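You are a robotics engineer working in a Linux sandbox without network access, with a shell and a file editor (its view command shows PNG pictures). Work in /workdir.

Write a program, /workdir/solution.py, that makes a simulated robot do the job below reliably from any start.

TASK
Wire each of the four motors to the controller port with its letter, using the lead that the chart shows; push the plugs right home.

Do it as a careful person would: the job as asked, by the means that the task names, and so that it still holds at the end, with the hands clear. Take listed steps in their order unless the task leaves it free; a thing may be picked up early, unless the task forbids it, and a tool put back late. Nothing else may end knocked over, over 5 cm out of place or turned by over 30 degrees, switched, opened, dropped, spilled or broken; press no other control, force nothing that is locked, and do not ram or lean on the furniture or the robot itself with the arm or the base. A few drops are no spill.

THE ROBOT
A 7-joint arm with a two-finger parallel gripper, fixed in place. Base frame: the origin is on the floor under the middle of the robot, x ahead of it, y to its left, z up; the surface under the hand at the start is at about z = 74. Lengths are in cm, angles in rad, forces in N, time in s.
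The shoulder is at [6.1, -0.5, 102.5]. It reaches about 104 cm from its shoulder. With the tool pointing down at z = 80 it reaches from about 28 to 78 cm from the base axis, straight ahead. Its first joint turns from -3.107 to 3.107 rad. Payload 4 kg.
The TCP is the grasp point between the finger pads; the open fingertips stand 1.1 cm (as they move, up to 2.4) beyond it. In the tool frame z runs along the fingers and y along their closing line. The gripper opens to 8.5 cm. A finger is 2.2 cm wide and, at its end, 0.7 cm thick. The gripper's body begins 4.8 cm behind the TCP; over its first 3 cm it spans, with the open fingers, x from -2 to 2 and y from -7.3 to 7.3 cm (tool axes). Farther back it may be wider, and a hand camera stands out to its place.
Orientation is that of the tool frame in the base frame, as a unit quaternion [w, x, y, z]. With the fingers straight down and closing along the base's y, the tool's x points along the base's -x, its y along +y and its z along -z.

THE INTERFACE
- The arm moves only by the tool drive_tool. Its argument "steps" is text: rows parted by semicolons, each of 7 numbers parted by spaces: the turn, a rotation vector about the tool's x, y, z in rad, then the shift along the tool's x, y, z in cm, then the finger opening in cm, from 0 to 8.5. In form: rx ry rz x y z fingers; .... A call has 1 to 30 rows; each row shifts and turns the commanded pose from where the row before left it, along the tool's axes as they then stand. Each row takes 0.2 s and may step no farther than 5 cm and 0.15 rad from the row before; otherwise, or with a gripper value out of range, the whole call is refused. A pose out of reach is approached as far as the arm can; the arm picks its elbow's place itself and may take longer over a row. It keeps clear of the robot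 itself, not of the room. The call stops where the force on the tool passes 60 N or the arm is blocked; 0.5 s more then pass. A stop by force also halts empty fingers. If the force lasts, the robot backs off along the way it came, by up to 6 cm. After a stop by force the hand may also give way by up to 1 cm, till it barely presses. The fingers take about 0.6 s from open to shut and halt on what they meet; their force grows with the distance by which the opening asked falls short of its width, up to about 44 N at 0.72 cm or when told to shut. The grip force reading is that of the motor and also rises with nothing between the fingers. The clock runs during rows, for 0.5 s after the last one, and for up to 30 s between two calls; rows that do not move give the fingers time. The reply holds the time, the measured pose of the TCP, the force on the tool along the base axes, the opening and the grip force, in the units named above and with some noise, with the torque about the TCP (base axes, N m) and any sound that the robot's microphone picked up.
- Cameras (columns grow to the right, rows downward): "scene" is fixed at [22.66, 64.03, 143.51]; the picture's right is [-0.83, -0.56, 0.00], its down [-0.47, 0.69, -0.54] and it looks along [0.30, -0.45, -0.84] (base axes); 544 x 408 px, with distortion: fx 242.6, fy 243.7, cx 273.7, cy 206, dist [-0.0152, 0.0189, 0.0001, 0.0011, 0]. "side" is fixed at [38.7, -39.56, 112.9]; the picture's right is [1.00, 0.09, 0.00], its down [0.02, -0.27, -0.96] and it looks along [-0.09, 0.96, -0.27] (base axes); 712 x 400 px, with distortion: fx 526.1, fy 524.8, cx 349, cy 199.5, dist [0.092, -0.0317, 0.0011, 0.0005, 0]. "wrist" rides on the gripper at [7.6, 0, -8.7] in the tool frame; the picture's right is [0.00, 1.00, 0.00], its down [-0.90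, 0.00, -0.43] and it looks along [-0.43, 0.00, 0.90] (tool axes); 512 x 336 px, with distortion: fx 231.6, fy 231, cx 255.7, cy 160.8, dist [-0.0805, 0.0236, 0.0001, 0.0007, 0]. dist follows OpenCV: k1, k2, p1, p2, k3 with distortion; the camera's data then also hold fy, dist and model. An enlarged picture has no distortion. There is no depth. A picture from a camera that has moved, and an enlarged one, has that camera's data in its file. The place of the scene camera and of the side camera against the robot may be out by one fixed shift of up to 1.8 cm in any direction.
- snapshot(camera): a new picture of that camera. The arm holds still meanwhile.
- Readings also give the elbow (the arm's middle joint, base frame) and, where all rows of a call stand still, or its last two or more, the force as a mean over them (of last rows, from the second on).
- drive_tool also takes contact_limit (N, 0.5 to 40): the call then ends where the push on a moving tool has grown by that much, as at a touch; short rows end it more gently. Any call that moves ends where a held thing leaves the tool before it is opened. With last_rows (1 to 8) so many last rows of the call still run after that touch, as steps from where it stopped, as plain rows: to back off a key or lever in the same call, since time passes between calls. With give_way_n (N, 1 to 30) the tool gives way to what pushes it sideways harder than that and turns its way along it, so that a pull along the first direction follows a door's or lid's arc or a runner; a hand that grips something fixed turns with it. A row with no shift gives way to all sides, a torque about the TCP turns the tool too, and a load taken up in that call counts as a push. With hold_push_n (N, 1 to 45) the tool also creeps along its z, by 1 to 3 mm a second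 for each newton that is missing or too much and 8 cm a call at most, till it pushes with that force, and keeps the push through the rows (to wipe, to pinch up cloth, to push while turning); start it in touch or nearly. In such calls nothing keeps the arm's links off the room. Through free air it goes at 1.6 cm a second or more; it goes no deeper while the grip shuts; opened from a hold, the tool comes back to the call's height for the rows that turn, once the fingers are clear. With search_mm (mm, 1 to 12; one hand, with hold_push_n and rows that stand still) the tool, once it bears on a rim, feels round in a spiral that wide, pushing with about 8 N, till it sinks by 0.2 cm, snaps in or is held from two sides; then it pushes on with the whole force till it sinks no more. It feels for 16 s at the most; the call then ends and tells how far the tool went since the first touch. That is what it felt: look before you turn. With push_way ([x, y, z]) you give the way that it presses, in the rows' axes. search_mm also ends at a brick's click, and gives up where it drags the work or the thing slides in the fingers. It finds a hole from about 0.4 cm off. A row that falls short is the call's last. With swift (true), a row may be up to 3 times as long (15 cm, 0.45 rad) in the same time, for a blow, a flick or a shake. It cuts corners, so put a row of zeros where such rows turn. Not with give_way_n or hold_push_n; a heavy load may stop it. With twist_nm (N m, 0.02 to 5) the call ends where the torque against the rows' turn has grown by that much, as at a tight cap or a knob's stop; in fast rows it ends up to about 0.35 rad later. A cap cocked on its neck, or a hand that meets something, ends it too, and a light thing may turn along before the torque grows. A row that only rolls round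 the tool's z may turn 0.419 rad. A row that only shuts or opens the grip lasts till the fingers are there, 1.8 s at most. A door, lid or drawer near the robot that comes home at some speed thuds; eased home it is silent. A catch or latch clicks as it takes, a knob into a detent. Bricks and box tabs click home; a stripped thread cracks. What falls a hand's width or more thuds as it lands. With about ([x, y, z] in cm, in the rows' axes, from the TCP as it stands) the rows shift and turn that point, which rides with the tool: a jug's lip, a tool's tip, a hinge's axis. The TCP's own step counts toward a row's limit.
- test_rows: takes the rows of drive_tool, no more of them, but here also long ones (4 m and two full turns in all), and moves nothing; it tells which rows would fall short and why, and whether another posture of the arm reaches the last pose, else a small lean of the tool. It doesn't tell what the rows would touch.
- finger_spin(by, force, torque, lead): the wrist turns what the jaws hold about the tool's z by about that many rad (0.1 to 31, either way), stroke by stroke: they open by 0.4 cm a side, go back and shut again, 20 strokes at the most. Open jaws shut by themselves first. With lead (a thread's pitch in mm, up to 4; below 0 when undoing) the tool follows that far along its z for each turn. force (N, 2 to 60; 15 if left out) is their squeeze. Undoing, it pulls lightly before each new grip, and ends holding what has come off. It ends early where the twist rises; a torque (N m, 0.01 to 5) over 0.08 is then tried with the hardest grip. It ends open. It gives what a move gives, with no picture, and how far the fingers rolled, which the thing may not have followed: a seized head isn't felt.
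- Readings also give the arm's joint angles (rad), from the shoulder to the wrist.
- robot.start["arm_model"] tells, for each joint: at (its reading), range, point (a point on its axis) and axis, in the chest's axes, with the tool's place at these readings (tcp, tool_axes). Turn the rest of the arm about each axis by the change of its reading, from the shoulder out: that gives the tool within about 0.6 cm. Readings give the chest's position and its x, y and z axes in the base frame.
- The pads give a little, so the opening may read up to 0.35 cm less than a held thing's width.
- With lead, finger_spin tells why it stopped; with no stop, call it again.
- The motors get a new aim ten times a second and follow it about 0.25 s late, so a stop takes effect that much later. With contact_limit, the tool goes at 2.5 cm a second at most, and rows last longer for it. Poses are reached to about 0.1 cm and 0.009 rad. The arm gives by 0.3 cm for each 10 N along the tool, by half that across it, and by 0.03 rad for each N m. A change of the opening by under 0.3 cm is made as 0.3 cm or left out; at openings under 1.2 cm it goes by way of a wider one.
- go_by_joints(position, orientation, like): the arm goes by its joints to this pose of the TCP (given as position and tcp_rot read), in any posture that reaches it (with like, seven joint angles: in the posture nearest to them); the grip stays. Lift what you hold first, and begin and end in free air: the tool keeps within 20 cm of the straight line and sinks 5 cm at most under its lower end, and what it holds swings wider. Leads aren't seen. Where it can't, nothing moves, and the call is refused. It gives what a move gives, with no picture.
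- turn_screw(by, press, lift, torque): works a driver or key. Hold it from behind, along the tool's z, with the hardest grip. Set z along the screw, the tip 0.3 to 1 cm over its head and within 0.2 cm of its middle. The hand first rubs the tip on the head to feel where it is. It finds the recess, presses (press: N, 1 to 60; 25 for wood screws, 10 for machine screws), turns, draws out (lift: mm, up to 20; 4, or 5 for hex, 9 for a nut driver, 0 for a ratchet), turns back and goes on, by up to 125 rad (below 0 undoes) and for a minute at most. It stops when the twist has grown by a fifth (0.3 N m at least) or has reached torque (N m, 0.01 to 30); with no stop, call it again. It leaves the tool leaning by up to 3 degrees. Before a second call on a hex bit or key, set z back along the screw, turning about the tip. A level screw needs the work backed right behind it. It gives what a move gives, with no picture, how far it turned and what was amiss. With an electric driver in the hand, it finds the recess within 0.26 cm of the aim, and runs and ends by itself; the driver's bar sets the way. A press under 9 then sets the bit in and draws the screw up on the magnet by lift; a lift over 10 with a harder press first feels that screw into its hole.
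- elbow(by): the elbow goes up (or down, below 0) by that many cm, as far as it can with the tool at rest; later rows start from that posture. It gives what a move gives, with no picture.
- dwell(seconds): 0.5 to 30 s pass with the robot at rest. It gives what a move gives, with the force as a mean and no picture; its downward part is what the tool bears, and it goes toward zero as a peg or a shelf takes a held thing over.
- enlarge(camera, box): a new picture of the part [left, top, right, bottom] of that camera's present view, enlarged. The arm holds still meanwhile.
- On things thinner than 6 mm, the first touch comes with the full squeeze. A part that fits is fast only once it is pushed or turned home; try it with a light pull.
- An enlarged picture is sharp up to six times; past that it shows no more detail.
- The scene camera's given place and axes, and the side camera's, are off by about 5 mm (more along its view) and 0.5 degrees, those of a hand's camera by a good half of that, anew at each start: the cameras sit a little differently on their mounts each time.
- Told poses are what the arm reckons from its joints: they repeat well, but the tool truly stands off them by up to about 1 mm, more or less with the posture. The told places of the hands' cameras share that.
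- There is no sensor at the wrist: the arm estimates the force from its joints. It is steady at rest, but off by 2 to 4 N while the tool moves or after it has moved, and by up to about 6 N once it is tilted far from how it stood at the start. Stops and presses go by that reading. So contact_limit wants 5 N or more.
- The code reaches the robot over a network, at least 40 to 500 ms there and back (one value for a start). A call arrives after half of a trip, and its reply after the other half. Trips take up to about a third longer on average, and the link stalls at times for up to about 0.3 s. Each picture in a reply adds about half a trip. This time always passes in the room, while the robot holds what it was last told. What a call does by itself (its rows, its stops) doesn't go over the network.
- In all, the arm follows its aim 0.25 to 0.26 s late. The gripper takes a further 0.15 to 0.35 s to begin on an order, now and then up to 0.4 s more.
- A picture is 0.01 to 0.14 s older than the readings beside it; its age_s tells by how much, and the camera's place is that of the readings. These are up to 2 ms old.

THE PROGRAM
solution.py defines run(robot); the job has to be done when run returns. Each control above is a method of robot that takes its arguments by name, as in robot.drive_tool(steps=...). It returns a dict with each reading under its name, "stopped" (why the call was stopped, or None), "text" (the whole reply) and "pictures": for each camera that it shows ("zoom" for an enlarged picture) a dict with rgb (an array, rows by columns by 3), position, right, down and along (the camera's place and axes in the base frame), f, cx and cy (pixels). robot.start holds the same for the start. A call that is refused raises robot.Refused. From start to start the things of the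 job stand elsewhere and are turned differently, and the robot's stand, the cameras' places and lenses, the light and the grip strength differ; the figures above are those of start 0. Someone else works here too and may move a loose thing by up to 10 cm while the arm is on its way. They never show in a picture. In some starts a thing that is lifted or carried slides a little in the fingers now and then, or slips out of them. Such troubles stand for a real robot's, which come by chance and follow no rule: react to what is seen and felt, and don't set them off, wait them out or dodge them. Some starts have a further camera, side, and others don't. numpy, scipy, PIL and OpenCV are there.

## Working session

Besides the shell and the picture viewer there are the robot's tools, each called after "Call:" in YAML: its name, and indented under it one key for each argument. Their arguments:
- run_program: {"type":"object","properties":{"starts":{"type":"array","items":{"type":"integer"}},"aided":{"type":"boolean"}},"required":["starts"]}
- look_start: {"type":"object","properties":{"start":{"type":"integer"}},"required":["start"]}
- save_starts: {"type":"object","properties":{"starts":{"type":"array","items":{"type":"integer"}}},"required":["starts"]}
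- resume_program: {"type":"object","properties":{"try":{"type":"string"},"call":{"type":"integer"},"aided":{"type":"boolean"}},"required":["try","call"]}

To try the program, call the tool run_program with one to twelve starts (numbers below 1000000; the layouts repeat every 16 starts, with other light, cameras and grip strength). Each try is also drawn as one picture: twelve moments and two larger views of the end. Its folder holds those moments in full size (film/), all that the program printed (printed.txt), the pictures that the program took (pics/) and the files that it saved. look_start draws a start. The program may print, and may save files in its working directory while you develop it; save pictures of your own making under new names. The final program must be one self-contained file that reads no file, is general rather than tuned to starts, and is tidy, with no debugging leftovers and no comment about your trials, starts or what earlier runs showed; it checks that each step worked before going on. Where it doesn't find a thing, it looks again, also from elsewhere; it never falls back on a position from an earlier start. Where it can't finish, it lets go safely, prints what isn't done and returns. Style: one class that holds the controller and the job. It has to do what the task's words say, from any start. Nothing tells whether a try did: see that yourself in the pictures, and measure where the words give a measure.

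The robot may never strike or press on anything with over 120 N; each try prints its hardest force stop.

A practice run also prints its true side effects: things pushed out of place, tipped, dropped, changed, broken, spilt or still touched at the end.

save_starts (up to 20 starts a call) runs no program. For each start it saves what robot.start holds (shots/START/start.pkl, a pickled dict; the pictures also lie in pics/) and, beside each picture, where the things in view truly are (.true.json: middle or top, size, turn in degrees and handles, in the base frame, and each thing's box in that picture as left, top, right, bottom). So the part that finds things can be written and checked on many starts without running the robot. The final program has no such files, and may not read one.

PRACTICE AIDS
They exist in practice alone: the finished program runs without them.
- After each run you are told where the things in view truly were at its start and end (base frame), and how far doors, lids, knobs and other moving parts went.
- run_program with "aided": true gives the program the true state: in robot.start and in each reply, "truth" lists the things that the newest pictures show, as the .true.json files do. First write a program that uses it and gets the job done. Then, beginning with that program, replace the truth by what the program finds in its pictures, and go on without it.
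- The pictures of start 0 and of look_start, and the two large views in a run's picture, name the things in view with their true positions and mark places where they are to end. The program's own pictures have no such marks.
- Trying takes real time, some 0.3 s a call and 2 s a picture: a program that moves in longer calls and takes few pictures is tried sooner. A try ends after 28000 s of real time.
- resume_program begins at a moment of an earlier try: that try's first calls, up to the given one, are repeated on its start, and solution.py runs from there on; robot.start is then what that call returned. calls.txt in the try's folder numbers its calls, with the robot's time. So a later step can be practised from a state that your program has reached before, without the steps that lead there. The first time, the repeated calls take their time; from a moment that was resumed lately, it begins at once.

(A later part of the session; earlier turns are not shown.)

```bash
cd /workdir && ls && wc -l src/*.py && cat build.sh && cat src/a_head.py
```

```text
build.sh
camfix6.pkl
cstat.py
dev_base.py
dev_e1.py
dev_e2.py
dev_e3.py
dev_e4.py
dev_r.py
dev_t1.py
dev_t2.py
dev_t3.py
ed.py
exp1.py
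geo.py
geo2.py
lib0.py
mont.py
pics
runs
shots
solution.py
src
src_v2
src_v3
src_v4
start0
t2.py
t3.py
t_c.py
t_cr.py
t_dims.py
t_dims2.py
t_f.py
t_f2.py
t_fit.py
t_g.py
t_h.py
t_lay.py
t_mv.py
t_rail.py
t_surv.py
t_y.py
t_y2.py
tl.py
v
vw.py
  340 src/a_head.py
  278 src/b_plug.py
  273 src/c_job.py
  459 src/d_work.py
    4 src/z_run.py
 1354 total
#!/bin/sh
# ./build.sh [dev file]  -> solution.py
cd /workdir
if [ -n "$1" ]; then cat src/a_head.py src/b_plug.py src/c_job.py $(ls src/d_*.py 2>/dev/null) dev_base.py $1 > solution.py
else cat src/a_head.py src/b_plug.py src/c_job.py src/d_*.py src/z_run.py > solution.py; fi
python3 -c "import ast;ast.parse(open('solution.py').read())" && wc -l solution.py
"""Wires four motors to their controller ports with the leads that the chart shows.

Lengths are in cm, angles in rad, forces in N.  A pose is a pair (position, rotation matrix).
The rail's frame has its origin on the bench below the middle of the row of sockets, x into
the sockets, y to the left and z up.  A plug's frame has its origin in the middle of the face
that the white tip stands on, x along the tip and y across its wide side.
"""
import itertools

import cv2
import numpy as np
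from scipy.ndimage import map_coordinates
from scipy.optimize import least_squares, linear_sum_assignment
from scipy.spatial.transform import Rotation

EX, EY, EZ = np.eye(3)

# The rail.
BENCH_Z = 74.0
SOCKETS = np.array([[0.0, y, 4.03] for y in (24.5, 16.5, 6.6, 2.2, -2.2, -6.6, -16.5, -24.5)])
MOTORS, PORTS = (0, 1, 6, 7), (2, 3, 4, 5)
HOLE = np.array([1.2, 0.65])
RIM = 0.07
MOTOR_LETTER_Z, PORT_LETTER_Z = 2.07, 6.07

# Strokes of the letters in a unit square, y downward.
LETTERS = {
    "X": [(0.1, 0, 0.9, 1), (0.9, 0, 0.1, 1)],
    "Y": [(0.1, 0, 0.5, 0.55), (0.9, 0, 0.5, 0.55), (0.5, 0.55, 0.5, 1)],
    "Z": [(0.05, 0.08, 0.95, 0.08), (0.88, 0.14, 0.12, 0.86), (0.05, 0.92, 0.95, 0.92)],
    "E": [(0.12, 0, 0.12, 1), (0.1, 0.08, 0.95, 0.08), (0.1, 0.5, 0.9, 0.5), (0.1, 0.92, 1, 0.92)],
}

# Lowest hue, highest hue (degrees) and least saturation.
PAINTS = {
    "red": (-22, 8, 0.45),
    "green": (115, 172, 0.4),
    "blue": (213, 240, 0.56),
    "yellow": (42, 75, 0.42),
    "orange": (9, 25, 0.68),
}
COLOURS = ("red", "green", "blue", "yellow")


# ---------------------------------------------------------------------------- geometry

def turn(vector):
    return Rotation.from_rotvec(vector).as_matrix()


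def turn_between(a, b):
    """The rotation vector that takes a to b, in a's own axes."""
    return Rotation.from_matrix(a.T @ b).as_rotvec()


def unit(v):
    return v / np.linalg.norm(v)


def wrap(angle, low=-np.pi):
    return (angle - low) % (2 * np.pi) + low


def heading(v):
    return np.arctan2(v[1], v[0])


def place(pose, points):
    """Points of a pose's own frame, in the frame that the pose is given in."""
    return pose[0] + np.asarray(points, float) @ pose[1].T


def local(pose, points):
    return (np.asarray(points, float) - pose[0]) @ pose[1]


def chain(a, b):
    return place(a, b[0]), a[1] @ b[1]


def inverse(pose):
    return -pose[0] @ pose[1], pose[1].T


def shifted(pose, shift):
    return pose[0] + shift, pose[1]


def raised(pose, height):
    """The pose moved straight up or down to a height above the bench."""
    return shifted(pose, (BENCH_Z + height - pose[0][2]) * EZ)


def nudged(pose, change):
    """The pose shifted by change[:3] and turned by change[3:6], in its own axes."""
    return chain(pose, (change[:3], turn(change[3:6])))


def hand_down(yaw, lean=0.0):
    """The hand pointing down, its camera behind it, the fingers leaning toward yaw."""
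    return turn(yaw * EZ) @ turn(-lean * EY) @ np.diag([-1.0, 1.0, -1.0])


def lattice(*axes):
    return np.stack(np.meshgrid(*axes, indexing="ij"), axis=-1)


# ---------------------------------------------------------------------------- pictures

def project(view, points):
    p = local(view["pose"], points)
    return view["centre"] + view["f"] * p[..., :2] / np.maximum(p[..., 2:], 1e-3)


def rays(view, pixels):
    xy = (np.asarray(pixels, float) - view["centre"]) / view["f"]
    return np.concatenate([xy, np.ones_like(xy[..., :1])], axis=-1) @ view["pose"][1].T


def on_plane(view, pixels, point, normal):
    """Where the pixels' rays meet a plane."""
    eye, way = view["pose"][0], rays(view, pixels)
    return eye + way * (((point - eye) @ normal) / (way @ normal))[..., None]


def in_view(view, points, margin=0):
    uv = project(view, points)
    size = np.array(view["rgb"].shape[1::-1])
    return np.all((uv >= margin) & (uv <= size - 1 - margin), axis=-1)


def sample(view, image, points, outside=0.0):
    """The image's values where the points appear in it."""
    uv = project(view, points)
    return map_coordinates(image, [uv[..., 1], uv[..., 0]], order=1, cval=outside, output=np.float32)


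def hsv_of(view):
    if "hsv" not in view:
        smooth = cv2.GaussianBlur(view["rgb"].astype(np.float32) / 255, (0, 0), 0.8)
        hue, saturation, value = cv2.split(cv2.cvtColor(smooth, cv2.COLOR_RGB2HSV))
        view["hsv"] = (hue + 40) % 360 - 40, saturation, value
    return view["hsv"]


def grey_of(view):
    if "grey" not in view:
        view["grey"] = cv2.GaussianBlur(view["rgb"].astype(np.float32).mean(axis=2), (0, 0), 0.6)
    return view["grey"]


def mask_of(view, paint):
    if paint not in view:
        hue, saturation, value = hsv_of(view)
        if paint == "white":
            view[paint] = np.uint8((saturation < 0.2) & (value > np.median(value)))
        else:
            low, high, least = PAINTS[paint]
            view[paint] = np.uint8((hue > low) & (hue < high) & (saturation > least) & (value > 0.12))
    return view[paint]


def blobs(mask, least):
    """Column and row of the pixels of each connected patch with at least so many."""
    count, labels, stats, _ = cv2.connectedComponentsWithStats(mask.astype(np.uint8))
    return [np.argwhere(labels == i)[:, ::-1] for i in range(1, count) if stats[i, cv2.CC_STAT_AREA] >= least]


def long_axis(points):
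    return np.linalg.eigh(np.cov(points.T))[1][:, -1]


def disc(diameter):
    size = int(diameter) // 2 * 2 + 1
    return cv2.getStructuringElement(cv2.MORPH_ELLIPSE, (size, size))


# ---------------------------------------------------------------------------- the rail

def rail_from_brackets(view):
    """The rail's rough pose from its four orange motor brackets, or None."""
    corner = np.array([-60.0, -100.0])
    cells = lattice(np.arange(0, 180, 0.5), np.arange(0, 220, 0.5), [BENCH_Z + 2.2])[:, :, 0] + [*corner, 0]
    orange = sample(view, mask_of(view, "orange"), cells)
    area = cv2.GaussianBlur(orange, (0, 0), 4.0)[::2, ::2]
    best = (0.03, None, None)
    for yaw in np.radians(np.arange(0, 180, 1.5)):
        side = np.array([-np.sin(yaw), np.cos(yaw)])
        score = 1.0
        for y in SOCKETS[list(MOTORS), 1]:
            shift = np.float32([[1, 0, -y * side[1]], [0, 1, -y * side[0]]])
            score = score * cv2.warpAffine(area, shift, area.shape[::-1]) ** 0.25
        if score.max() > best[0]:
            best = (score.max(), yaw, corner + np.unravel_index(score.argmax(), score.shape))
    _, yaw, middle = best
    if middle is None:
        return None
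    if np.cos(yaw - heading(middle)) < 0:
        yaw = wrap(yaw + np.pi)
    rotation = turn(yaw * EZ)
    return np.array([*middle, BENCH_Z]) - 1.8 * rotation[:, 0], rotation


def face_points(middle, rotation, right, down):
    """A grid on an upright face, laid out as one sees it from in front."""
    d, r = np.meshgrid(down, right, indexing="ij")
    return middle - r[..., None] * rotation[:, 1] - d[..., None] * rotation[:, 2]


def find_socket(view, middle, rotation, is_motor, reach):
    """The pixel of the middle of a socket that is looked for within reach of a point, or None."""
    step = 0.025
    half = HOLE / 2 + 0.22
    right, down = np.arange(-half[0], half[0], step) + step / 2, np.arange(-half[1], half[1], step) + step / 2
    beyond = np.maximum(np.abs(right)[None] - HOLE[0] / 2, np.abs(down)[:, None] - HOLE[1] / 2)
    shades = (0.0, 0.55, 1.0) if is_motor else (0.0, 1.0, 0.25)
    template = np.select([beyond < 0, beyond < RIM], shades[:2], shades[2]).astype(np.float32)
    cells = int(reach / step)
    wide = [np.arange(-cells, len(a) + cells) * step + a[0] for a in (right, down)]
    grey = grey_of(view)
    patch = sample(view, grey, face_points(middle, rotation, *wide))
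    match = cv2.matchTemplate(*(cv2.GaussianBlur(i, (0, 0), 1.8) for i in (patch, template)), cv2.TM_CCOEFF_NORMED)
    row, column = np.unravel_index(match.argmax(), match.shape)
    middle = face_points(middle, rotation, [(column - cells) * step], [(row - cells) * step])[0, 0]
    outline = face_points(middle, rotation, right[[0, -1]], down[[0, -1]])
    if match.max() < 0.62 or not in_view(view, outline).all():
        return None
    across = np.arange(-0.14, 0.14, 0.005)
    edges = np.zeros((2, 2))
    for axis, (side, sign) in itertools.product((0, 1), enumerate((-1, 1))):
        spans = [np.linspace(-0.35, 0.35, 25) * HOLE[1 - axis]] * 2
        spans[axis] = sign * (HOLE[axis] / 2 + across)
        profile = sample(view, grey, face_points(middle, rotation, *spans)).mean(axis=axis)
        dark = profile[:12].min()
        level = dark + (0.3 if is_motor else 0.5) * (profile.max() - dark)
        k = max(1, np.argmax(profile > level))
        edges[axis, side] = sign * (HOLE[axis] / 2 + np.interp(level, profile[k - 1:k + 1], across[k - 1:k + 1]))
    if np.any(np.abs(edges[:, 1] - edges[:, 0] - HOLE) > 0.2):
        return None
    return project(view, face_points(middle, rotation, [edges[0].mean()], [edges[1].mean()])[0, 0])


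# ---------------------------------------------------------------------------- reading

def letter_scores(ink):
    """How well a tight cut-out of one character fits each of the LETTERS."""
    size = 40
    shape = cv2.GaussianBlur(cv2.resize(ink.astype(np.float32), (size, size)), (0, 0), 2)
    scores = []
    for strokes in LETTERS.values():
        drawn = np.zeros((size, size), np.float32)
        for stroke in np.int32(np.array(strokes) * (size - 1)):
            cv2.line(drawn, stroke[:2], stroke[2:], 1.0, 7)
        a, b = (image - image.mean() for image in (shape, cv2.GaussianBlur(drawn, (0, 0), 2)))
        scores.append((a * b).sum() / (np.linalg.norm(a) * np.linalg.norm(b) + 1e-6))
    return np.array(scores)


def read_last_letter(patch):
    """Letter scores of the last bright character that stands free in an upright patch."""
    dark, bright = np.percentile(patch, (10, 98))
    ink = patch > dark + 0.55 * (bright - dark)
    height, width = ink.shape
    marks = [b for b in blobs(ink, 20) if np.ptp(b[:, 1]) > 0.15 * height
             and b.min() > 0 and b[:, 0].max() < width - 1 and b[:, 1].max() < height - 1]
    if not marks:
        return np.zeros(len(LETTERS))
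    last = max(marks, key=lambda b: b[:, 0].max())
    (left, top), (right, bottom) = last.min(axis=0), last.max(axis=0)
    return letter_scores(ink[top:bottom + 1, left:right + 1])


def assign_letters(scores):
    """A different letter for each row of scores, or None unless the reading is clear."""
    scores = np.array(scores)
    rows, columns = linear_sum_assignment(-scores)
    chosen = scores[rows, columns]
    clear = (chosen > 0.55) & (chosen >= scores.max(axis=1))
    if clear.sum() < len(rows) - 1:
        return None
    return [list(LETTERS)[c] for c in columns]


def behind_rail(view, rail, pixel):
    return local(rail, on_plane(view, pixel, rail[0], EZ))[0] > 6 or rays(view, pixel)[2] > 0


def chart_marks(view, rail):
    """Two corners of a box around the coloured marks on the chart, or None."""
    marks = [pixels.mean(axis=0) for colour in COLOURS for pixels in blobs(mask_of(view, colour), 20)]
    marks = np.array([mark for mark in marks if behind_rail(view, rail, mark)]).reshape(-1, 2)
    near = np.linalg.norm(marks[:, None] - marks, axis=2) < 0.6 * view["f"]
    if len(marks) < 4:
        return None
    marks = marks[near[near.sum(axis=1).argmax()]]
    return np.array([marks.min(axis=0), marks.max(axis=0)]) + 0.12 * view["f"] * np.array([[-1], [1]])


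def chart_bars(view, rail):
    """The two end pixels of each colour's line on the chart, left end first, or None."""
    leftward = unit(np.subtract(*project(view, place(rail, [[20, 5, 10], [20, -5, 10]]))))
    choices = []
    for colour in COLOURS:
        bars = []
        for pixels in blobs(cv2.morphologyEx(mask_of(view, colour), cv2.MORPH_CLOSE, disc(3)), 60):
            middle, axis = pixels.mean(axis=0), long_axis(pixels)
            axis = axis * np.sign(axis @ leftward)
            along, across = (pixels - middle) @ axis, (pixels - middle) @ [-axis[1], axis[0]]
            if behind_rail(view, rail, middle) and np.ptp(along) > max(40, 6 * np.ptp(across)):
                bars.append(middle + np.outer([along.max(), along.min()], axis))
        choices.append(bars)

    def disorder(bars):
        ways = np.array([b[0] - b[1] for b in bars])
        offsets = np.array([b.mean(axis=0) for b in bars]) @ unit(ways.mean(axis=0))
        return (np.abs(ways - ways.mean(axis=0)).max() + offsets.std()) / np.linalg.norm(ways.mean(axis=0))

    best = min(itertools.product(*choices), key=disorder, default=None)
    return best if best is not None and disorder(best) < 0.6 else None


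def read_chart_row(view, left, right):
    """Mean letter scores of the two name plates at the ends of a line of the chart."""
    length = np.linalg.norm(right - left)
    axis = (right - left) / length
    frame = np.array([axis, [-axis[1], axis[0]]]) * length
    grey = grey_of(view)
    scores = []
    for end, span in ((left, (-0.8, 0.0)), (right, (0.0, 0.9))):
        cells = lattice(np.arange(-0.1, 0.1, 0.003), np.arange(*span, 0.003))[..., ::-1]
        uv = end + cells @ frame
        patch = map_coordinates(grey, [uv[..., 1], uv[..., 0]], order=3, mode="nearest")
        dark = patch < np.mean(np.percentile(patch, (10, 97)))
        plate = max(blobs(dark, 1), key=len, default=np.zeros((1, 2), int))
        inside = np.zeros(patch.shape, np.uint8)
        cv2.fillConvexPoly(inside, cv2.convexHull(np.int32(plate)), 1)
        inside = cv2.erode(inside, disc(5)) > 0
        scores.append(read_last_letter(np.where(inside, patch, np.percentile(patch, 10))))
    return np.max(scores, axis=0)
```

```bash
cd /workdir && cat src/b_plug.py
```

```text
# ---------------------------------------------------------------------------- plugs

BODY = np.array([2.6, 1.6, 1.2])
BEVEL = 0.125
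TIP = np.array([0.9, 1.1, 0.55])
TIP_BEVEL = 0.07
BODY_MIDDLE = np.array([-BODY[0] / 2, 0.0, 0.0])
SLEEVE = 0.7
LEAD_LENGTH = 35.0

# How far from the expected outline its edges are looked for, pass by pass.
REACHES = (0.4, 0.25, 0.12, 0.08)


def box_points(low, high, step):
    return lattice(*(np.linspace(a, b, int(np.ceil((b - a) / step)) + 1) for a, b in zip(low, high))).reshape(-1, 3)


def tint_of(view, colour):
    """How much of a colour each pixel has; it falls steeply at the edge of a thing of that colour."""
    if (colour, "tint") not in view:
        red, green, blue = cv2.split(cv2.GaussianBlur(view["rgb"].astype(np.float32), (0, 0), 0.9))
        view[colour, "tint"] = np.maximum(0, {
            "red": red - np.maximum(green, blue), "green": green - np.maximum(red, blue),
            "blue": blue - np.maximum(red, green), "yellow": np.minimum(red, green) - blue,
            "white": np.minimum(np.minimum(red, green), blue)}[colour])
    return view[colour, "tint"]


def box_outline(eye, middle, size, bevel):
    """Points on the outline of a rounded box as seen from the eye, and their outward normals."""
    core = size / 2 - bevel
    points, normals = [], []
    for axis, signs in itertools.product(range(3), itertools.product((-1, 1), repeat=2)):
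        others = [(axis + 1) % 3, (axis + 2) % 3]
        facing = np.array(signs) * (eye - middle)[others] > core[others]
        if facing[0] != facing[1]:
            edge = np.zeros((int(core[axis] * (10 if axis == 0 else 24)) + 2, 3))
            edge[:, others] = np.array(signs) * core[others]
            edge[:, axis] = np.linspace(-0.95, 0.95, len(edge)) * core[axis]
            normal = unit(np.cross(np.eye(3)[axis], edge[0] + middle - eye))
            normal *= np.sign(normal @ edge[0])
            points.append(edge + middle + bevel * normal)
            normals.append(np.tile(normal, (len(edge), 1)))
    return np.concatenate(points), np.concatenate(normals)


def in_line_with(eye, points, middle, size):
    """Whether the lines of sight to the points pass through a box."""
    ways = points - eye + 1e-9
    near, far = np.sort([(middle - size / 2 - eye) / ways, (middle + size / 2 - eye) / ways], axis=0)
    return near.max(axis=1) < far.min(axis=1)


def plug_outline(view, plug, colour):
    """For the body and for the tip: its colour, and points and normals where it stands against the ground."""
    eye = local(plug, view["pose"][0])
    tip_middle, cable = TIP[0] / 2 * EX, np.array([2.4, SLEEVE + 0.16, SLEEVE + 0.1])
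    body, tip = box_outline(eye, BODY_MIDDLE, BODY, BEVEL), box_outline(eye, tip_middle, TIP, TIP_BEVEL)
    hidden = [in_line_with(eye, body[0], -(BODY[0] + cable[0] / 2) * EX, cable)
              | (in_line_with(eye, body[0], tip_middle, TIP + 0.15) & (eye[0] > 0)),
              in_line_with(eye, tip[0], BODY_MIDDLE, BODY + 0.06)]
    shown = [~out & in_view(view, place(plug, part[0]), 3) for part, out in zip((body, tip), hidden)]
    return [(paint, part[0][keep], part[1][keep]) for paint, part, keep in zip((colour, "white"), (body, tip), shown)]


def find_edges(view, paint, points, normals, reach):
    """How far along each normal the paint ends, and how clearly (0 to 1)."""
    offsets = np.linspace(-reach, reach, 41)
    spots = points[:, None] + offsets[:, None] * normals[:, None]
    image = tint_of(view, paint)
    before, after = (sample(view, image, spots + side * normals[:, None]) for side in (-0.025, 0.025))
    drop = np.nan_to_num(before - after) * np.sqrt(np.maximum(before - after, 0) / (before + 20))
    best = (drop * np.exp(-0.7 * (offsets / reach) ** 2)).argmax(axis=1)
    peak = drop[np.arange(len(best)), best]
    weights = np.maximum(drop - 0.6 * peak[:, None], 0) * (np.abs(offsets - offsets[best, None]) < 0.05) + 1e-9
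    return weights @ offsets / weights.sum(axis=1), np.clip(peak / 15, 0, 1) ** 2


def fit_plug(views, colour, guess, spread, reaches=REACHES, gripped=False, tip_within=1.0):
    """The plug's pose that best fits the views, and the share of its outline that they bear out.

    spread is how far the guess may be out: shifts and turns of the body's middle, in its own axes.
    The pads hide a little of a gripped plug's sides, so then the body's width is left open.
    The tip's edges count only in the passes that look no farther than tip_within.
    """
    spread = np.array([*spread, 0.1 if gripped else 0.002])
    middle = chain(guess, (BODY_MIDDLE, np.eye(3)))

    def pose_at(change):
        return chain(nudged(middle, change), (-BODY_MIDDLE, np.eye(3)))

    def gaps(change):
        narrowed = points - change[6] * np.outer(sides, EY)
        return ((place(pose_at(change), narrowed) - eyes) * planes).sum(axis=1)

    def residuals(change, scale):
        gap = gaps(change) / scale
        return np.concatenate([np.sqrt(weights) * gap / np.sqrt(1 + 0.3 * gap ** 2), change / spread])

    change = np.zeros(7)
    for reach in reaches:
        plug, found = pose_at(change), []
        for view in views:
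            for paint, points, normals in plug_outline(view, plug, colour)[:1 + (reach <= tip_within)]:
                sides = np.round(normals[:, 1]) * (paint == colour)
                spots, ways = place(plug, points - change[6] * np.outer(sides, EY)), normals @ plug[1].T
                offsets, weights = find_edges(view, paint, spots, ways, reach)
                sight = spots - view["pose"][0]
                planes = ways - sight * ((offsets + (ways * sight).sum(axis=1)) / (sight ** 2).sum(axis=1))[:, None]
                found.append((points, sides, np.broadcast_to(view["pose"][0], sight.shape), planes, weights))
        points, sides, eyes, planes, weights = map(np.concatenate, zip(*found))
        if weights.sum() < 10:
            return guess, 0.0
        change = least_squares(residuals, change, args=(reach / 4,), x_scale=spread, max_nfev=20).x
    return pose_at(change), float(np.mean(weights * np.exp(-(gaps(change) / 0.04) ** 2)))


def cover(views, paints, points):
    """For each point, the share of the views showing it in which it has one of the paints."""
    seen = sum(in_view(view, points).astype(np.float32) for view in views)
    return sum(sample(view, mask_of(view, paint), points) for view in views for paint in paints) / np.maximum(seen, 1)


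def lying(middle, yaw, pitch=0.0):
    """The pose of a plug, from the middle of its body."""
    return chain((middle, turn(yaw * EZ) @ turn(pitch * EY)), (-BODY_MIDDLE, np.eye(3)))


def levelled(plug):
    return lying(place(plug, BODY_MIDDLE), heading(plug[1][:, 0]))


def likeness(views, colour, middles, yaws):
    """For each middle and yaw, how far the views show a body with a cable behind and a white tip in front."""
    def share(paints, low, high):
        spots = np.einsum("yij,pj->ypi", turn(np.outer(yaws, EZ)), box_points(low, high, 0.4) - BODY_MIDDLE)
        return cover(views, paints, middles[:, None, None] + spots).mean(axis=2)

    body, tip = ([-2.4, -0.65, 0.4], [-0.2, 0.65, 0.4]), ([0.5, -0.35, 0.27], [0.8, 0.35, 0.27])
    return (1.4 * share([colour], *body) + 0.6 * share(COLOURS, *body) - share([colour], *tip) + share(["white"], *tip)
            + share([colour], [-4.0, -0.12, 0], [-2.9, 0.12, 0]))


def spot_plugs(views, colour, frame, xs, ys):
    """Rough poses of the plugs of a colour that lie on a patch of the bench, the likeliest first."""
    cells = place(frame, lattice(xs, ys, [0.7])[:, :, 0])
    step = xs[1] - xs[0]
    own = np.uint8(cover(views, [colour], cells) > 0.45)
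    other = np.uint8(cover(views, [c for c in COLOURS if c != colour], cells) > 0.1)
    hidden = cv2.morphologyEx(own, cv2.MORPH_CLOSE, disc(0.9 / step)) & cv2.dilate(other, disc(3))
    thick = cv2.morphologyEx(own | hidden, cv2.MORPH_OPEN, disc(1.0 / step))
    yaws, found = np.radians(np.arange(0, 360, 7.5)), []
    for pixels in blobs(thick, 1.6 / step ** 2):
        area = len(pixels) * step ** 2
        if area > 16:
            continue
        pixels = pixels[np.all(pixels % round(0.2 / step) == 0, axis=1)]
        middles = cells[pixels[:, 1], pixels[:, 0]] - 0.1 * EZ
        scores = likeness(views, colour, middles, yaws)
        for least in (2.1, 3.0)[:1 + (area > 7)]:
            best, way = np.unravel_index(scores.argmax(), scores.shape)
            if scores[best, way] > least:
                found.append((scores[best, way], lying(middles[best], yaws[way])))
            scores[np.linalg.norm(middles - middles[best], axis=1) < 1.3] = 0
    return [plug for _, plug in sorted(found, key=lambda pair: -pair[0])]


def crowding(views, colour, plug):
    """The shares of a plug's top, and of the fingers' room beside it, that cables or other plugs take up."""
    level = levelled(plug)
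    others = [c for c in COLOURS if c != colour]
    top = place(level, box_points([-2.6, -0.7, 0.75], [0.6, 0.7, 0.75], 0.1))
    sides = []
    for side in (-1, 1):
        room = box_points([-2.9, 0.9, -0.35], [-0.3, 2.15, -0.35], 0.1) * [1, side, 1]
        apart = ~in_line_with(local(level, views[-1]["pose"][0]), room, BODY_MIDDLE, BODY + [3, 1.2, 0.4])
        room = place(level, room)
        sides.append(np.mean((cover(views, others, room) > 0.7) | apart & (cover(views, [colour], room) > 0.7)))
    return np.mean(cover(views, others, top) > 0.7), max(sides)


def cable_grips(views, colour, frame, xs, ys):
    """Poses along a lead, x with the cable, where there is room for a finger on both sides."""
    cells = place(frame, lattice(xs, ys, [0.25])[:, :, 0])
    points = cells[cover(views, [colour], cells) > 0.45]
    beside = box_points([-1.4, 0.75, 0], [1.4, 2.0, 0], 0.15)
    beside = np.concatenate([beside, beside * [1, -1, 1]])
    grips = []
    for point in points[::max(1, len(points) // 200)]:
        near = points[np.linalg.norm(points - point, axis=1) < 1.3]
        if len(near) * (xs[1] - xs[0]) ** 2 > 0.5:
            grip = near.mean(axis=0), turn(heading(long_axis(near[:, :2])) * EZ)
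            if cover(views, COLOURS, place(grip, beside)).mean() < 0.02:
                grips.append(grip)
    return grips


def follow_cable(views, colour, plug):
    """Points half a cm apart along the cable behind a plug, found by keeping to its course."""
    roots = place(raised(levelled(plug), 0.3), box_points([-4.4, -1, 0], [-3.8, 1, 0], 0.1))
    weights = cover(views, [colour], roots) + 1e-6
    path = [weights @ roots / weights.sum()]
    course, bends = heading(-plug[1][:, 0]), np.radians(np.arange(-45, 46, 5))
    for _ in range(32):
        ways = turn(np.outer(course + bends, EZ))[:, :, 0]
        ahead = path[-1] + ways[:, None] * np.arange(0.3, 1.5, 0.1)[:, None]
        scores = (cover(views, [colour], ahead) + 0.5 * cover(views, COLOURS, ahead)).mean(axis=1) - 0.5 * bends ** 2
        if scores.max() < 0.2:
            break
        course += bends[scores.argmax()]
        path.append(path[-1] + 0.5 * ways[scores.argmax()])


def front_gap(view, colour, socket):
    """How far the body of a plug that points into the socket stands off its face, or None."""
    sight = unit(place(socket, [0, 0, BODY[2] / 2]) - view["pose"][0]) @ socket[1]
    shoulder = np.array([-BEVEL, 0, BODY[2] / 2 - BEVEL]) + BEVEL * unit(np.array([-sight[2], 0, sight[0]]))
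    points = place(socket, shoulder + np.outer(np.linspace(-0.45, 0.45, 10), EY) - 0.45 * EX)
    offsets, weights = find_edges(view, colour, points, np.tile(socket[1][:, 0], (len(points), 1)), 0.85)
    is_clear = np.median(weights) > 0.03 and np.ptp(np.percentile(offsets, (25, 75))) < 0.08
    return 0.45 - np.median(offsets) if is_clear else None


# ---------------------------------------------------------------------------- the hand

FINGER_END, FINGER_HALF = 2.4, 1.1
WIDE, AJAR = 8.5, 2.6
LEANS = (0.25, 0.12, 0.36, 0.0)
SNAG = 10
ROUNDS = 40

# Heights above the bench: of a carried plug, of one whose whole lead hangs clear, and of the free hand.
CARRY_Z, HOIST_Z, TRAVEL_Z = 8.5, 44.0, 14.0

# How far from the middle of the rail a plug can't be woven in by other leads, and how far out it is set aside.
OUTSIDE, ASIDE = 21.0, 44.0

BENCH_GRID = np.arange(-42, 0.5, 0.1), np.arange(-62, 62, 0.1)

# For each try at a socket: how far above the estimate to aim, how hard to push, and whether to feel round first.
PUSHES = ((0.0, 27, False), (0.03, 30, False), (0.15, 30, True), (-0.12, 35, False), (0.3, 33, True), (-0.2, 33, True))

# Two postures with the wrist turned over, which leave the last joint room to both sides.
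# The first joint counts from the way to the hand.
POSTURES = np.array([[-0.75, 0.56, -1.1, 2.0, -2.1, -0.9, -1.06], [0.75, 0.56, 1.1, 2.0, 2.1, -0.9, 1.06]])


def hand_hull(opening):
    """Points that fill out the gripper and its camera, in the tool's frame."""
    parts = [box_points([4.5, -2.7, -12], [10.6, 2.7, -7], 1.0), box_points([-4.3, -4.3, -12], [4.3, 4.3, -9], 1.0)]
    for z in np.arange(FINGER_END, -9, -0.7):
        deep = np.interp(z, [-3, -1], [2.0, FINGER_HALF])
        wide = np.interp(z, [-6, -2.3, -1, 1.5, 2.4], [6.9, *(opening / 2 + np.array([3.5, 1.8, 1.5, 0.8]))])
        parts.append(box_points([-deep, -wide, z], [deep, wide, z], 0.7))
    return np.concatenate(parts)


def grasp_of(plug, lean, over_cable=False):
    """The hand's pose for taking a plug by its sides, with its front left free."""
    yaw = heading(plug[1][:, 0])
    middle = place(plug, BODY_MIDDLE)
    ahead = BODY[0] / 2 - 0.42 - FINGER_END * np.sin(lean) - FINGER_HALF * np.cos(lean)
    lowest = max(BENCH_Z + (0.42 if over_cable else 0.15), middle[2] - BODY[2] / 2 - 0.1)
    height = lowest + FINGER_END * np.cos(lean) + FINGER_HALF * abs(np.sin(lean))
    return np.array([*middle[:2], height]) + ahead * turn(yaw * EZ)[:, 0], hand_down(yaw, lean)


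def is_sound(held):
    """Whether a plug that lies so in the hand can still be pushed home."""
    corner, tool_way = local(held, [-FINGER_HALF, 0, FINGER_END]), local((np.zeros(3), held[1]), EZ)
    return corner[0] < -0.12 and corner[2] < 0.5 and -0.03 < tool_way[0] < 0.45


def yaw_of(rotation):
    return heading(rotation[:, 1]) - np.pi / 2
```

```bash
cd /workdir && cat src/c_job.py
```

```text
class Wiring:
    """Drives the arm and wires the motors."""

    def __init__(self, robot):
        self.robot = robot
        self.reading = robot.start
        self.opening = WIDE
        self.lens = robot.start["pictures"]["wrist"]
        self.told_camera = self.camera = (np.zeros(3), np.eye(3))
        self.posture = 0
        self.heard = []
        self.rail = None
        self.sockets = {}
        self.letters = {}
        self.pairs = {}
        self.home = {}
        self.overview = []
        self.tugged = []
        self.setbacks = dict.fromkeys(COLOURS, 0)

    # ------------------------------------------------------------------------ moving

    @property
    def hand(self):
        w, x, y, z = self.reading["tcp_rot"]
        return np.array(self.reading["position"], float), Rotation.from_quat([x, y, z, w]).as_matrix()

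    def rows_through(self, poses, step=4.5, swing=0.14):
        """Rows for straight moves through the poses; the hand never turns by way of facing the robot."""
        back = (heading(self.rail[1][:, 0]) if self.rail else 0.0) - np.pi
        rows, last = [], self.hand
        for goal in poses:
            start = last
            yaws = [wrap(yaw_of(pose[1]), back) for pose in (start, goal)]
            level, level_goal = (turn(-yaw * EZ) @ pose[1] for yaw, pose in zip(yaws, (start, goal)))
            tilt, spin, shift = turn_between(level, level_goal), yaws[1] - yaws[0], goal[0] - start[0]
            count = int(max(np.linalg.norm(shift) / step, (abs(spin) + np.linalg.norm(tilt)) / swing)) + 1
            for share in np.arange(1, count + 1) / count:
                pose = start[0] + share * shift, turn((yaws[0] + share * spin) * EZ) @ level @ turn(share * tilt)
                rows.append([*turn_between(last[1], pose[1]), *local(last, pose[0]), self.opening])
                last = pose
        return rows

    @staticmethod
    def text_of(rows):
        return "; ".join(" ".join(f"{value:.5f}" for value in row) for row in rows)

    def drive(self, rows, **options):
        """Runs the rows and tells whether they ran to their end."""
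        for first in range(0, len(rows), 30):
            self.reading = self.robot.drive_tool(steps=self.text_of(rows[first:first + 30]), **options)
            self.heard += [sound for sound in ("snap", "pop") if sound in str(self.reading.get("heard"))]
            if self.reading["stopped"]:
                return False
        return True

    def move(self, *poses, step=4.5, **options):
        return self.drive(self.rows_through(poses, step), **options) and self.is_at(poses[-1], 0.6, 0.05)

    def is_at(self, pose, distance, angle):
        position, rotation = self.hand
        return (np.linalg.norm(pose[0] - position) < distance
                and np.linalg.norm(turn_between(rotation, pose[1])) < angle)

    def settle(self, pose, distance, **options):
        """Moves to the pose and corrects what is left over."""
        for _ in range(3):
            if not self.move(pose, **options):
                return False
            if self.is_at(pose, distance, 0.015):
                break
        return True

    def ease(self, *poses):
        """Moves slowly through the poses; backs off where a lead holds the hand, and tries that stretch once more."""
        for pose in poses:
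            for _ in range(2):
                start, width = self.hand[0], self.reading["width"]
                if self.drive(self.rows_through([pose], 1.5), contact_limit=SNAG):
                    break
                if self.reading["width"] < width / 2:
                    return False
                back = start - self.hand[0]
                self.move(shifted(self.hand, back * 2.5 / max(2.5, np.linalg.norm(back))), step=1)
            else:
                return False
        return self.is_at(poses[-1], 0.8, 0.08)

    def set_fingers(self, opening):
        self.opening = opening
        self.drive([[0, 0, 0, 0, 0, 0, opening]] * 2)

    def can_reach(self, *poses):
        rows = self.rows_through(poses, step=20, swing=0.7)
        return "short" not in self.robot.test_rows(steps=self.text_of(rows))["text"]

    def over_rail(self, x, y, z, lean=0.0):
        """A pose of the hand, given in the rail's frame."""
        return chain(self.rail, (np.array([x, y, z]), hand_down(0.0, lean)))

    def travel(self, pose):
        """Takes the empty hand to a pose, by a way that stays above the rail and the leads."""
        low = [end for end in (self.hand, pose) if end[0][2] < BENCH_Z + TRAVEL_Z - 0.3]
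        return self.move(*(raised(end, TRAVEL_Z) for end in low), pose)

    def let_go(self):
        """Opens the fingers and draws the hand up, working it free of any cable that clings to it."""
        self.set_fingers(AJAR)
        self.move(shifted(self.hand, 0.6 * EZ))
        for ahead, aside in ((5, 0), (3, 3), (-3, -3), (4, -3), (0, 0)):
            if self.hand[0][2] > BENCH_Z + TRAVEL_Z - 0.3:
                return
            if not self.move(raised(self.hand, TRAVEL_Z), step=1.5, contact_limit=SNAG) and self.rail:
                room = max(0.0, -5 - local(self.rail, self.hand[0])[0])
                self.ease(shifted(self.hand, self.rail[1] @ [min(ahead, room), aside, -0.5]))

    def take_posture(self, posture):
        """Changes the arm's posture, high above the bench."""
        for lean in (0.25, 0.0, 0.5):
            position, rotation = self.over_rail(-12, 0, 36, lean)
            self.travel((position, self.hand[1]))
            x, y, z, w = Rotation.from_matrix(rotation).as_quat()
            like = POSTURES[posture] + heading(position) * np.eye(7)[0]
            try:
                self.reading = self.robot.go_by_joints(
                    position=position.tolist(), orientation=[w, x, y, z], like=like.tolist())
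                self.posture = posture
                return
            except self.robot.Refused:
                continue

    def is_contorted(self):
        """Whether the upper arm has wound its way round to where the arm has little room left."""
        first, second = self.reading["joint angles"][:2]
        return second < 0.05 or abs(wrap(first - heading(self.hand[0]))) > 1.9

    # ------------------------------------------------------------------------ looking

    @staticmethod
    def view_of(picture):
        axes = np.array([picture["right"], picture["down"], picture["along"]], float).T
        pose = np.array(picture["position"], float), Rotation.from_matrix(axes).as_matrix()
        return {"rgb": np.array(picture["rgb"], np.uint8), "pose": pose, "f": picture["f"],
                "centre": np.array([picture["cx"], picture["cy"]])}

    def enlarge(self, camera, box=None):
        height, width = self.robot.start["pictures"][camera]["rgb"].shape[:2]
        reply = self.robot.enlarge(camera=camera, box=[int(v) for v in box or (0, 0, width, height)])
        view = self.view_of(reply["pictures"]["zoom"])
        if camera == "wrist":
            view["hand"] = chain(view["pose"], inverse(self.told_camera))
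            view["pose"] = chain(view["hand"], self.camera)
        return view

    def look_at(self, points):
        """A picture from the hand, enlarged as far as the points allow."""
        seen = local(chain(self.hand, self.camera), np.reshape(points, (-1, 3)))
        xy = np.clip(seen[:, :2] / np.maximum(seen[:, 2:], 1), -1.3, 1.3)
        square = (xy ** 2).sum(axis=1, keepdims=True)
        k1, k2 = self.lens.get("dist", (0, 0))[:2]
        uv = [self.lens["cx"], self.lens["cy"]] + self.lens["f"] * xy * (1 + k1 * square + k2 * square ** 2)
        size = np.array(self.lens["rgb"].shape[1::-1])
        half = size / 2 * np.clip((np.ptp(uv, axis=0) / size).max(), 1 / 6, 1)
        middle = np.clip((uv.min(axis=0) + uv.max(axis=0)) / 2, half, size - half)
        return self.enlarge("wrist", [*(middle - half), *(middle + half)])

    def facing(self, point, distance, yaw, lean):
        """The hand's pose from which its camera looks straight at a point."""
        rotation = self.rail[1] @ hand_down(yaw, lean)
        return point - rotation @ place(self.camera, distance * EZ), rotation

    # ------------------------------------------------------------------------ the rail

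    def find_rail(self):
        """Finds the rail roughly, from the fixed cameras or else by looking round with the hand."""
        position, rotation = self.hand
        self.move((np.array([*position[:2], max(position[2], BENCH_Z + 36)]), rotation))
        self.reading = self.robot.dwell(seconds=1)
        self.told_camera = self.camera = chain(inverse(self.hand), self.enlarge("wrist")["pose"])
        places = [("scene", None), ("wrist", None), ("side", None)] + [("wrist", way) for way in (0.8, 0.0, -0.8, 1.5)]
        for camera, way in places:
            if camera not in self.robot.start["pictures"]:
                continue
            if way is not None:
                self.move((turn(way * EZ) @ [48, 0, BENCH_Z + 38], hand_down(way - 0.3, 0.3)))
            self.rail = rail_from_brackets(self.enlarge(camera))
            if self.rail and 35 < np.linalg.norm(self.rail[0][:2]) < 100:
                self.take_posture(0)
                self.travel(self.over_rail(-6, 0, 32))
                self.rail = rail_from_brackets(self.enlarge("wrist"))
                if self.rail:
                    return
        raise RuntimeError("the rail was not found")

    def measure_rail(self):
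        """Measures the sockets and the hand camera's place, and reads the sockets' letters."""
        sightings, scores = [], {index: [] for index in range(len(SOCKETS))}
        rounds = [[(0.0, 0.4, 21), (0.45, 0.55, 19), (-0.45, 0.2, 20)], [(0.2, 0.3, 24), (-0.2, 0.5, 22)]]
        for angles in rounds:
            for group in (MOTORS[:2], PORTS, MOTORS[2:]):
                for yaw, lean, distance in angles:
                    self.travel(self.facing(place(self.rail, SOCKETS[list(group)].mean(axis=0)), distance, yaw, lean))
                    reach = 2.0 if len(sightings) < 4 else 1.0
                    corners = box_points([0, -0.9 - reach, -2.2 - reach], [0, 0.9 + reach, 2.2 + reach], 9)
                    view = self.look_at(place(self.rail, SOCKETS[list(group), None] + corners))
                    for index in group:
                        sightings += self.sight_socket(view, index, reach, scores[index])
                    if sightings:
                        self.adjust(sightings)
            read = [assign_letters([np.mean(scores[i] or [np.zeros(4)], axis=0) for i in group])
                    for group in (MOTORS, PORTS)]
            if all(read) and len({index for index, _, _ in sightings}) >= 7 and len(sightings) >= 14:
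                self.letters = dict(zip(MOTORS + PORTS, read[0] + read[1]))
                return
        raise RuntimeError("the sockets and their letters were not made out")

    def sight_socket(self, view, index, reach, scores):
        """The sighting of a socket in a view, if any; the scores of its letter are added to scores."""
        rotation, is_motor = self.rail[1], index in MOTORS
        pixel = find_socket(view, place(self.rail, SOCKETS[index]), rotation, is_motor, reach)
        if pixel is None:
            return []
        middle = on_plane(view, pixel, self.rail[0], rotation[:, 0])
        middle[2] += (MOTOR_LETTER_Z if is_motor else PORT_LETTER_Z) - SOCKETS[index, 2]
        span = np.arange(-0.85, 0.85, 0.025)
        patch = sample(view, grey_of(view), face_points(middle, rotation, span, span))
        scores.append(read_last_letter(-patch if is_motor else patch))
        return [(index, view["hand"], local((np.zeros(3), view["pose"][1]), rays(view, pixel)))]

    def adjust(self, sightings):
        """Fits the rail's pose, each socket's place and the camera's mount to the sightings."""
        rail = np.array([*self.rail[0][:2], BENCH_Z]), self.rail[1]
        spread = np.array([2, 2, 0.05, 0.05] + [0.4] * 3 + [0.006] * 3 + [0.04] * 9)
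        groups = np.array([0, 0, 1, 1, 1, 1, 2, 2])

        def unpack(x):
            frame = nudged(rail, np.array([*x[:3], 0, 0, x[3]]))
            return frame, nudged(self.told_camera, x[4:10]), place(frame, SOCKETS + x[10:].reshape(3, 3)[groups])

        def residuals(x):
            _, camera, sockets = unpack(x)
            seen = np.array([local(chain(hand, camera), sockets[index]) for index, hand, _ in sightings])
            misses = (seen[:, :2] - seen[:, 2:] * [ray[:2] for _, _, ray in sightings]).ravel() / 0.02
            return np.concatenate([misses / (1 + 0.1 * misses ** 2) ** 0.25, x / spread])

        self.rail, self.camera, sockets = unpack(least_squares(residuals, np.zeros(19), x_scale=spread).x)
        self.sockets = {index: (socket, self.rail[1]) for index, socket in enumerate(sockets)}

    def read_chart(self):
        """Reads which lead goes with which letter, and so finds each lead's pair of sockets."""
        for x, y, z, lean in ((0, 0, 37, 0.55), (-3, 10, 38, 0.5), (-3, -10, 38, 0.5), (-10, 0, 34, 0.7)):
            self.travel(self.over_rail(x, y, z, lean))
            view = self.enlarge("wrist")
            marks = chart_marks(view, self.rail)
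            if marks is None:
                continue
            view = self.look_at(view["pose"][0] + 30 * rays(view, marks))
            bars = chart_bars(view, self.rail)
            if bars is None:
                continue
            scores = []
            for ends in bars:
                wider = ends.mean(axis=0) + 2.9 * (ends - ends.mean(axis=0))
                close = self.look_at(view["pose"][0] + 30 * rays(view, wider))
                scores.append(read_chart_row(close, *project(close, view["pose"][0] + 30 * rays(view, ends))))
            letters = assign_letters(scores)
            if letters:
                self.pairs = {colour: sorted(index for index in self.letters if self.letters[index] == letter)
                              for colour, letter in zip(COLOURS, letters)}
                return
        raise RuntimeError("the chart was not read")
```

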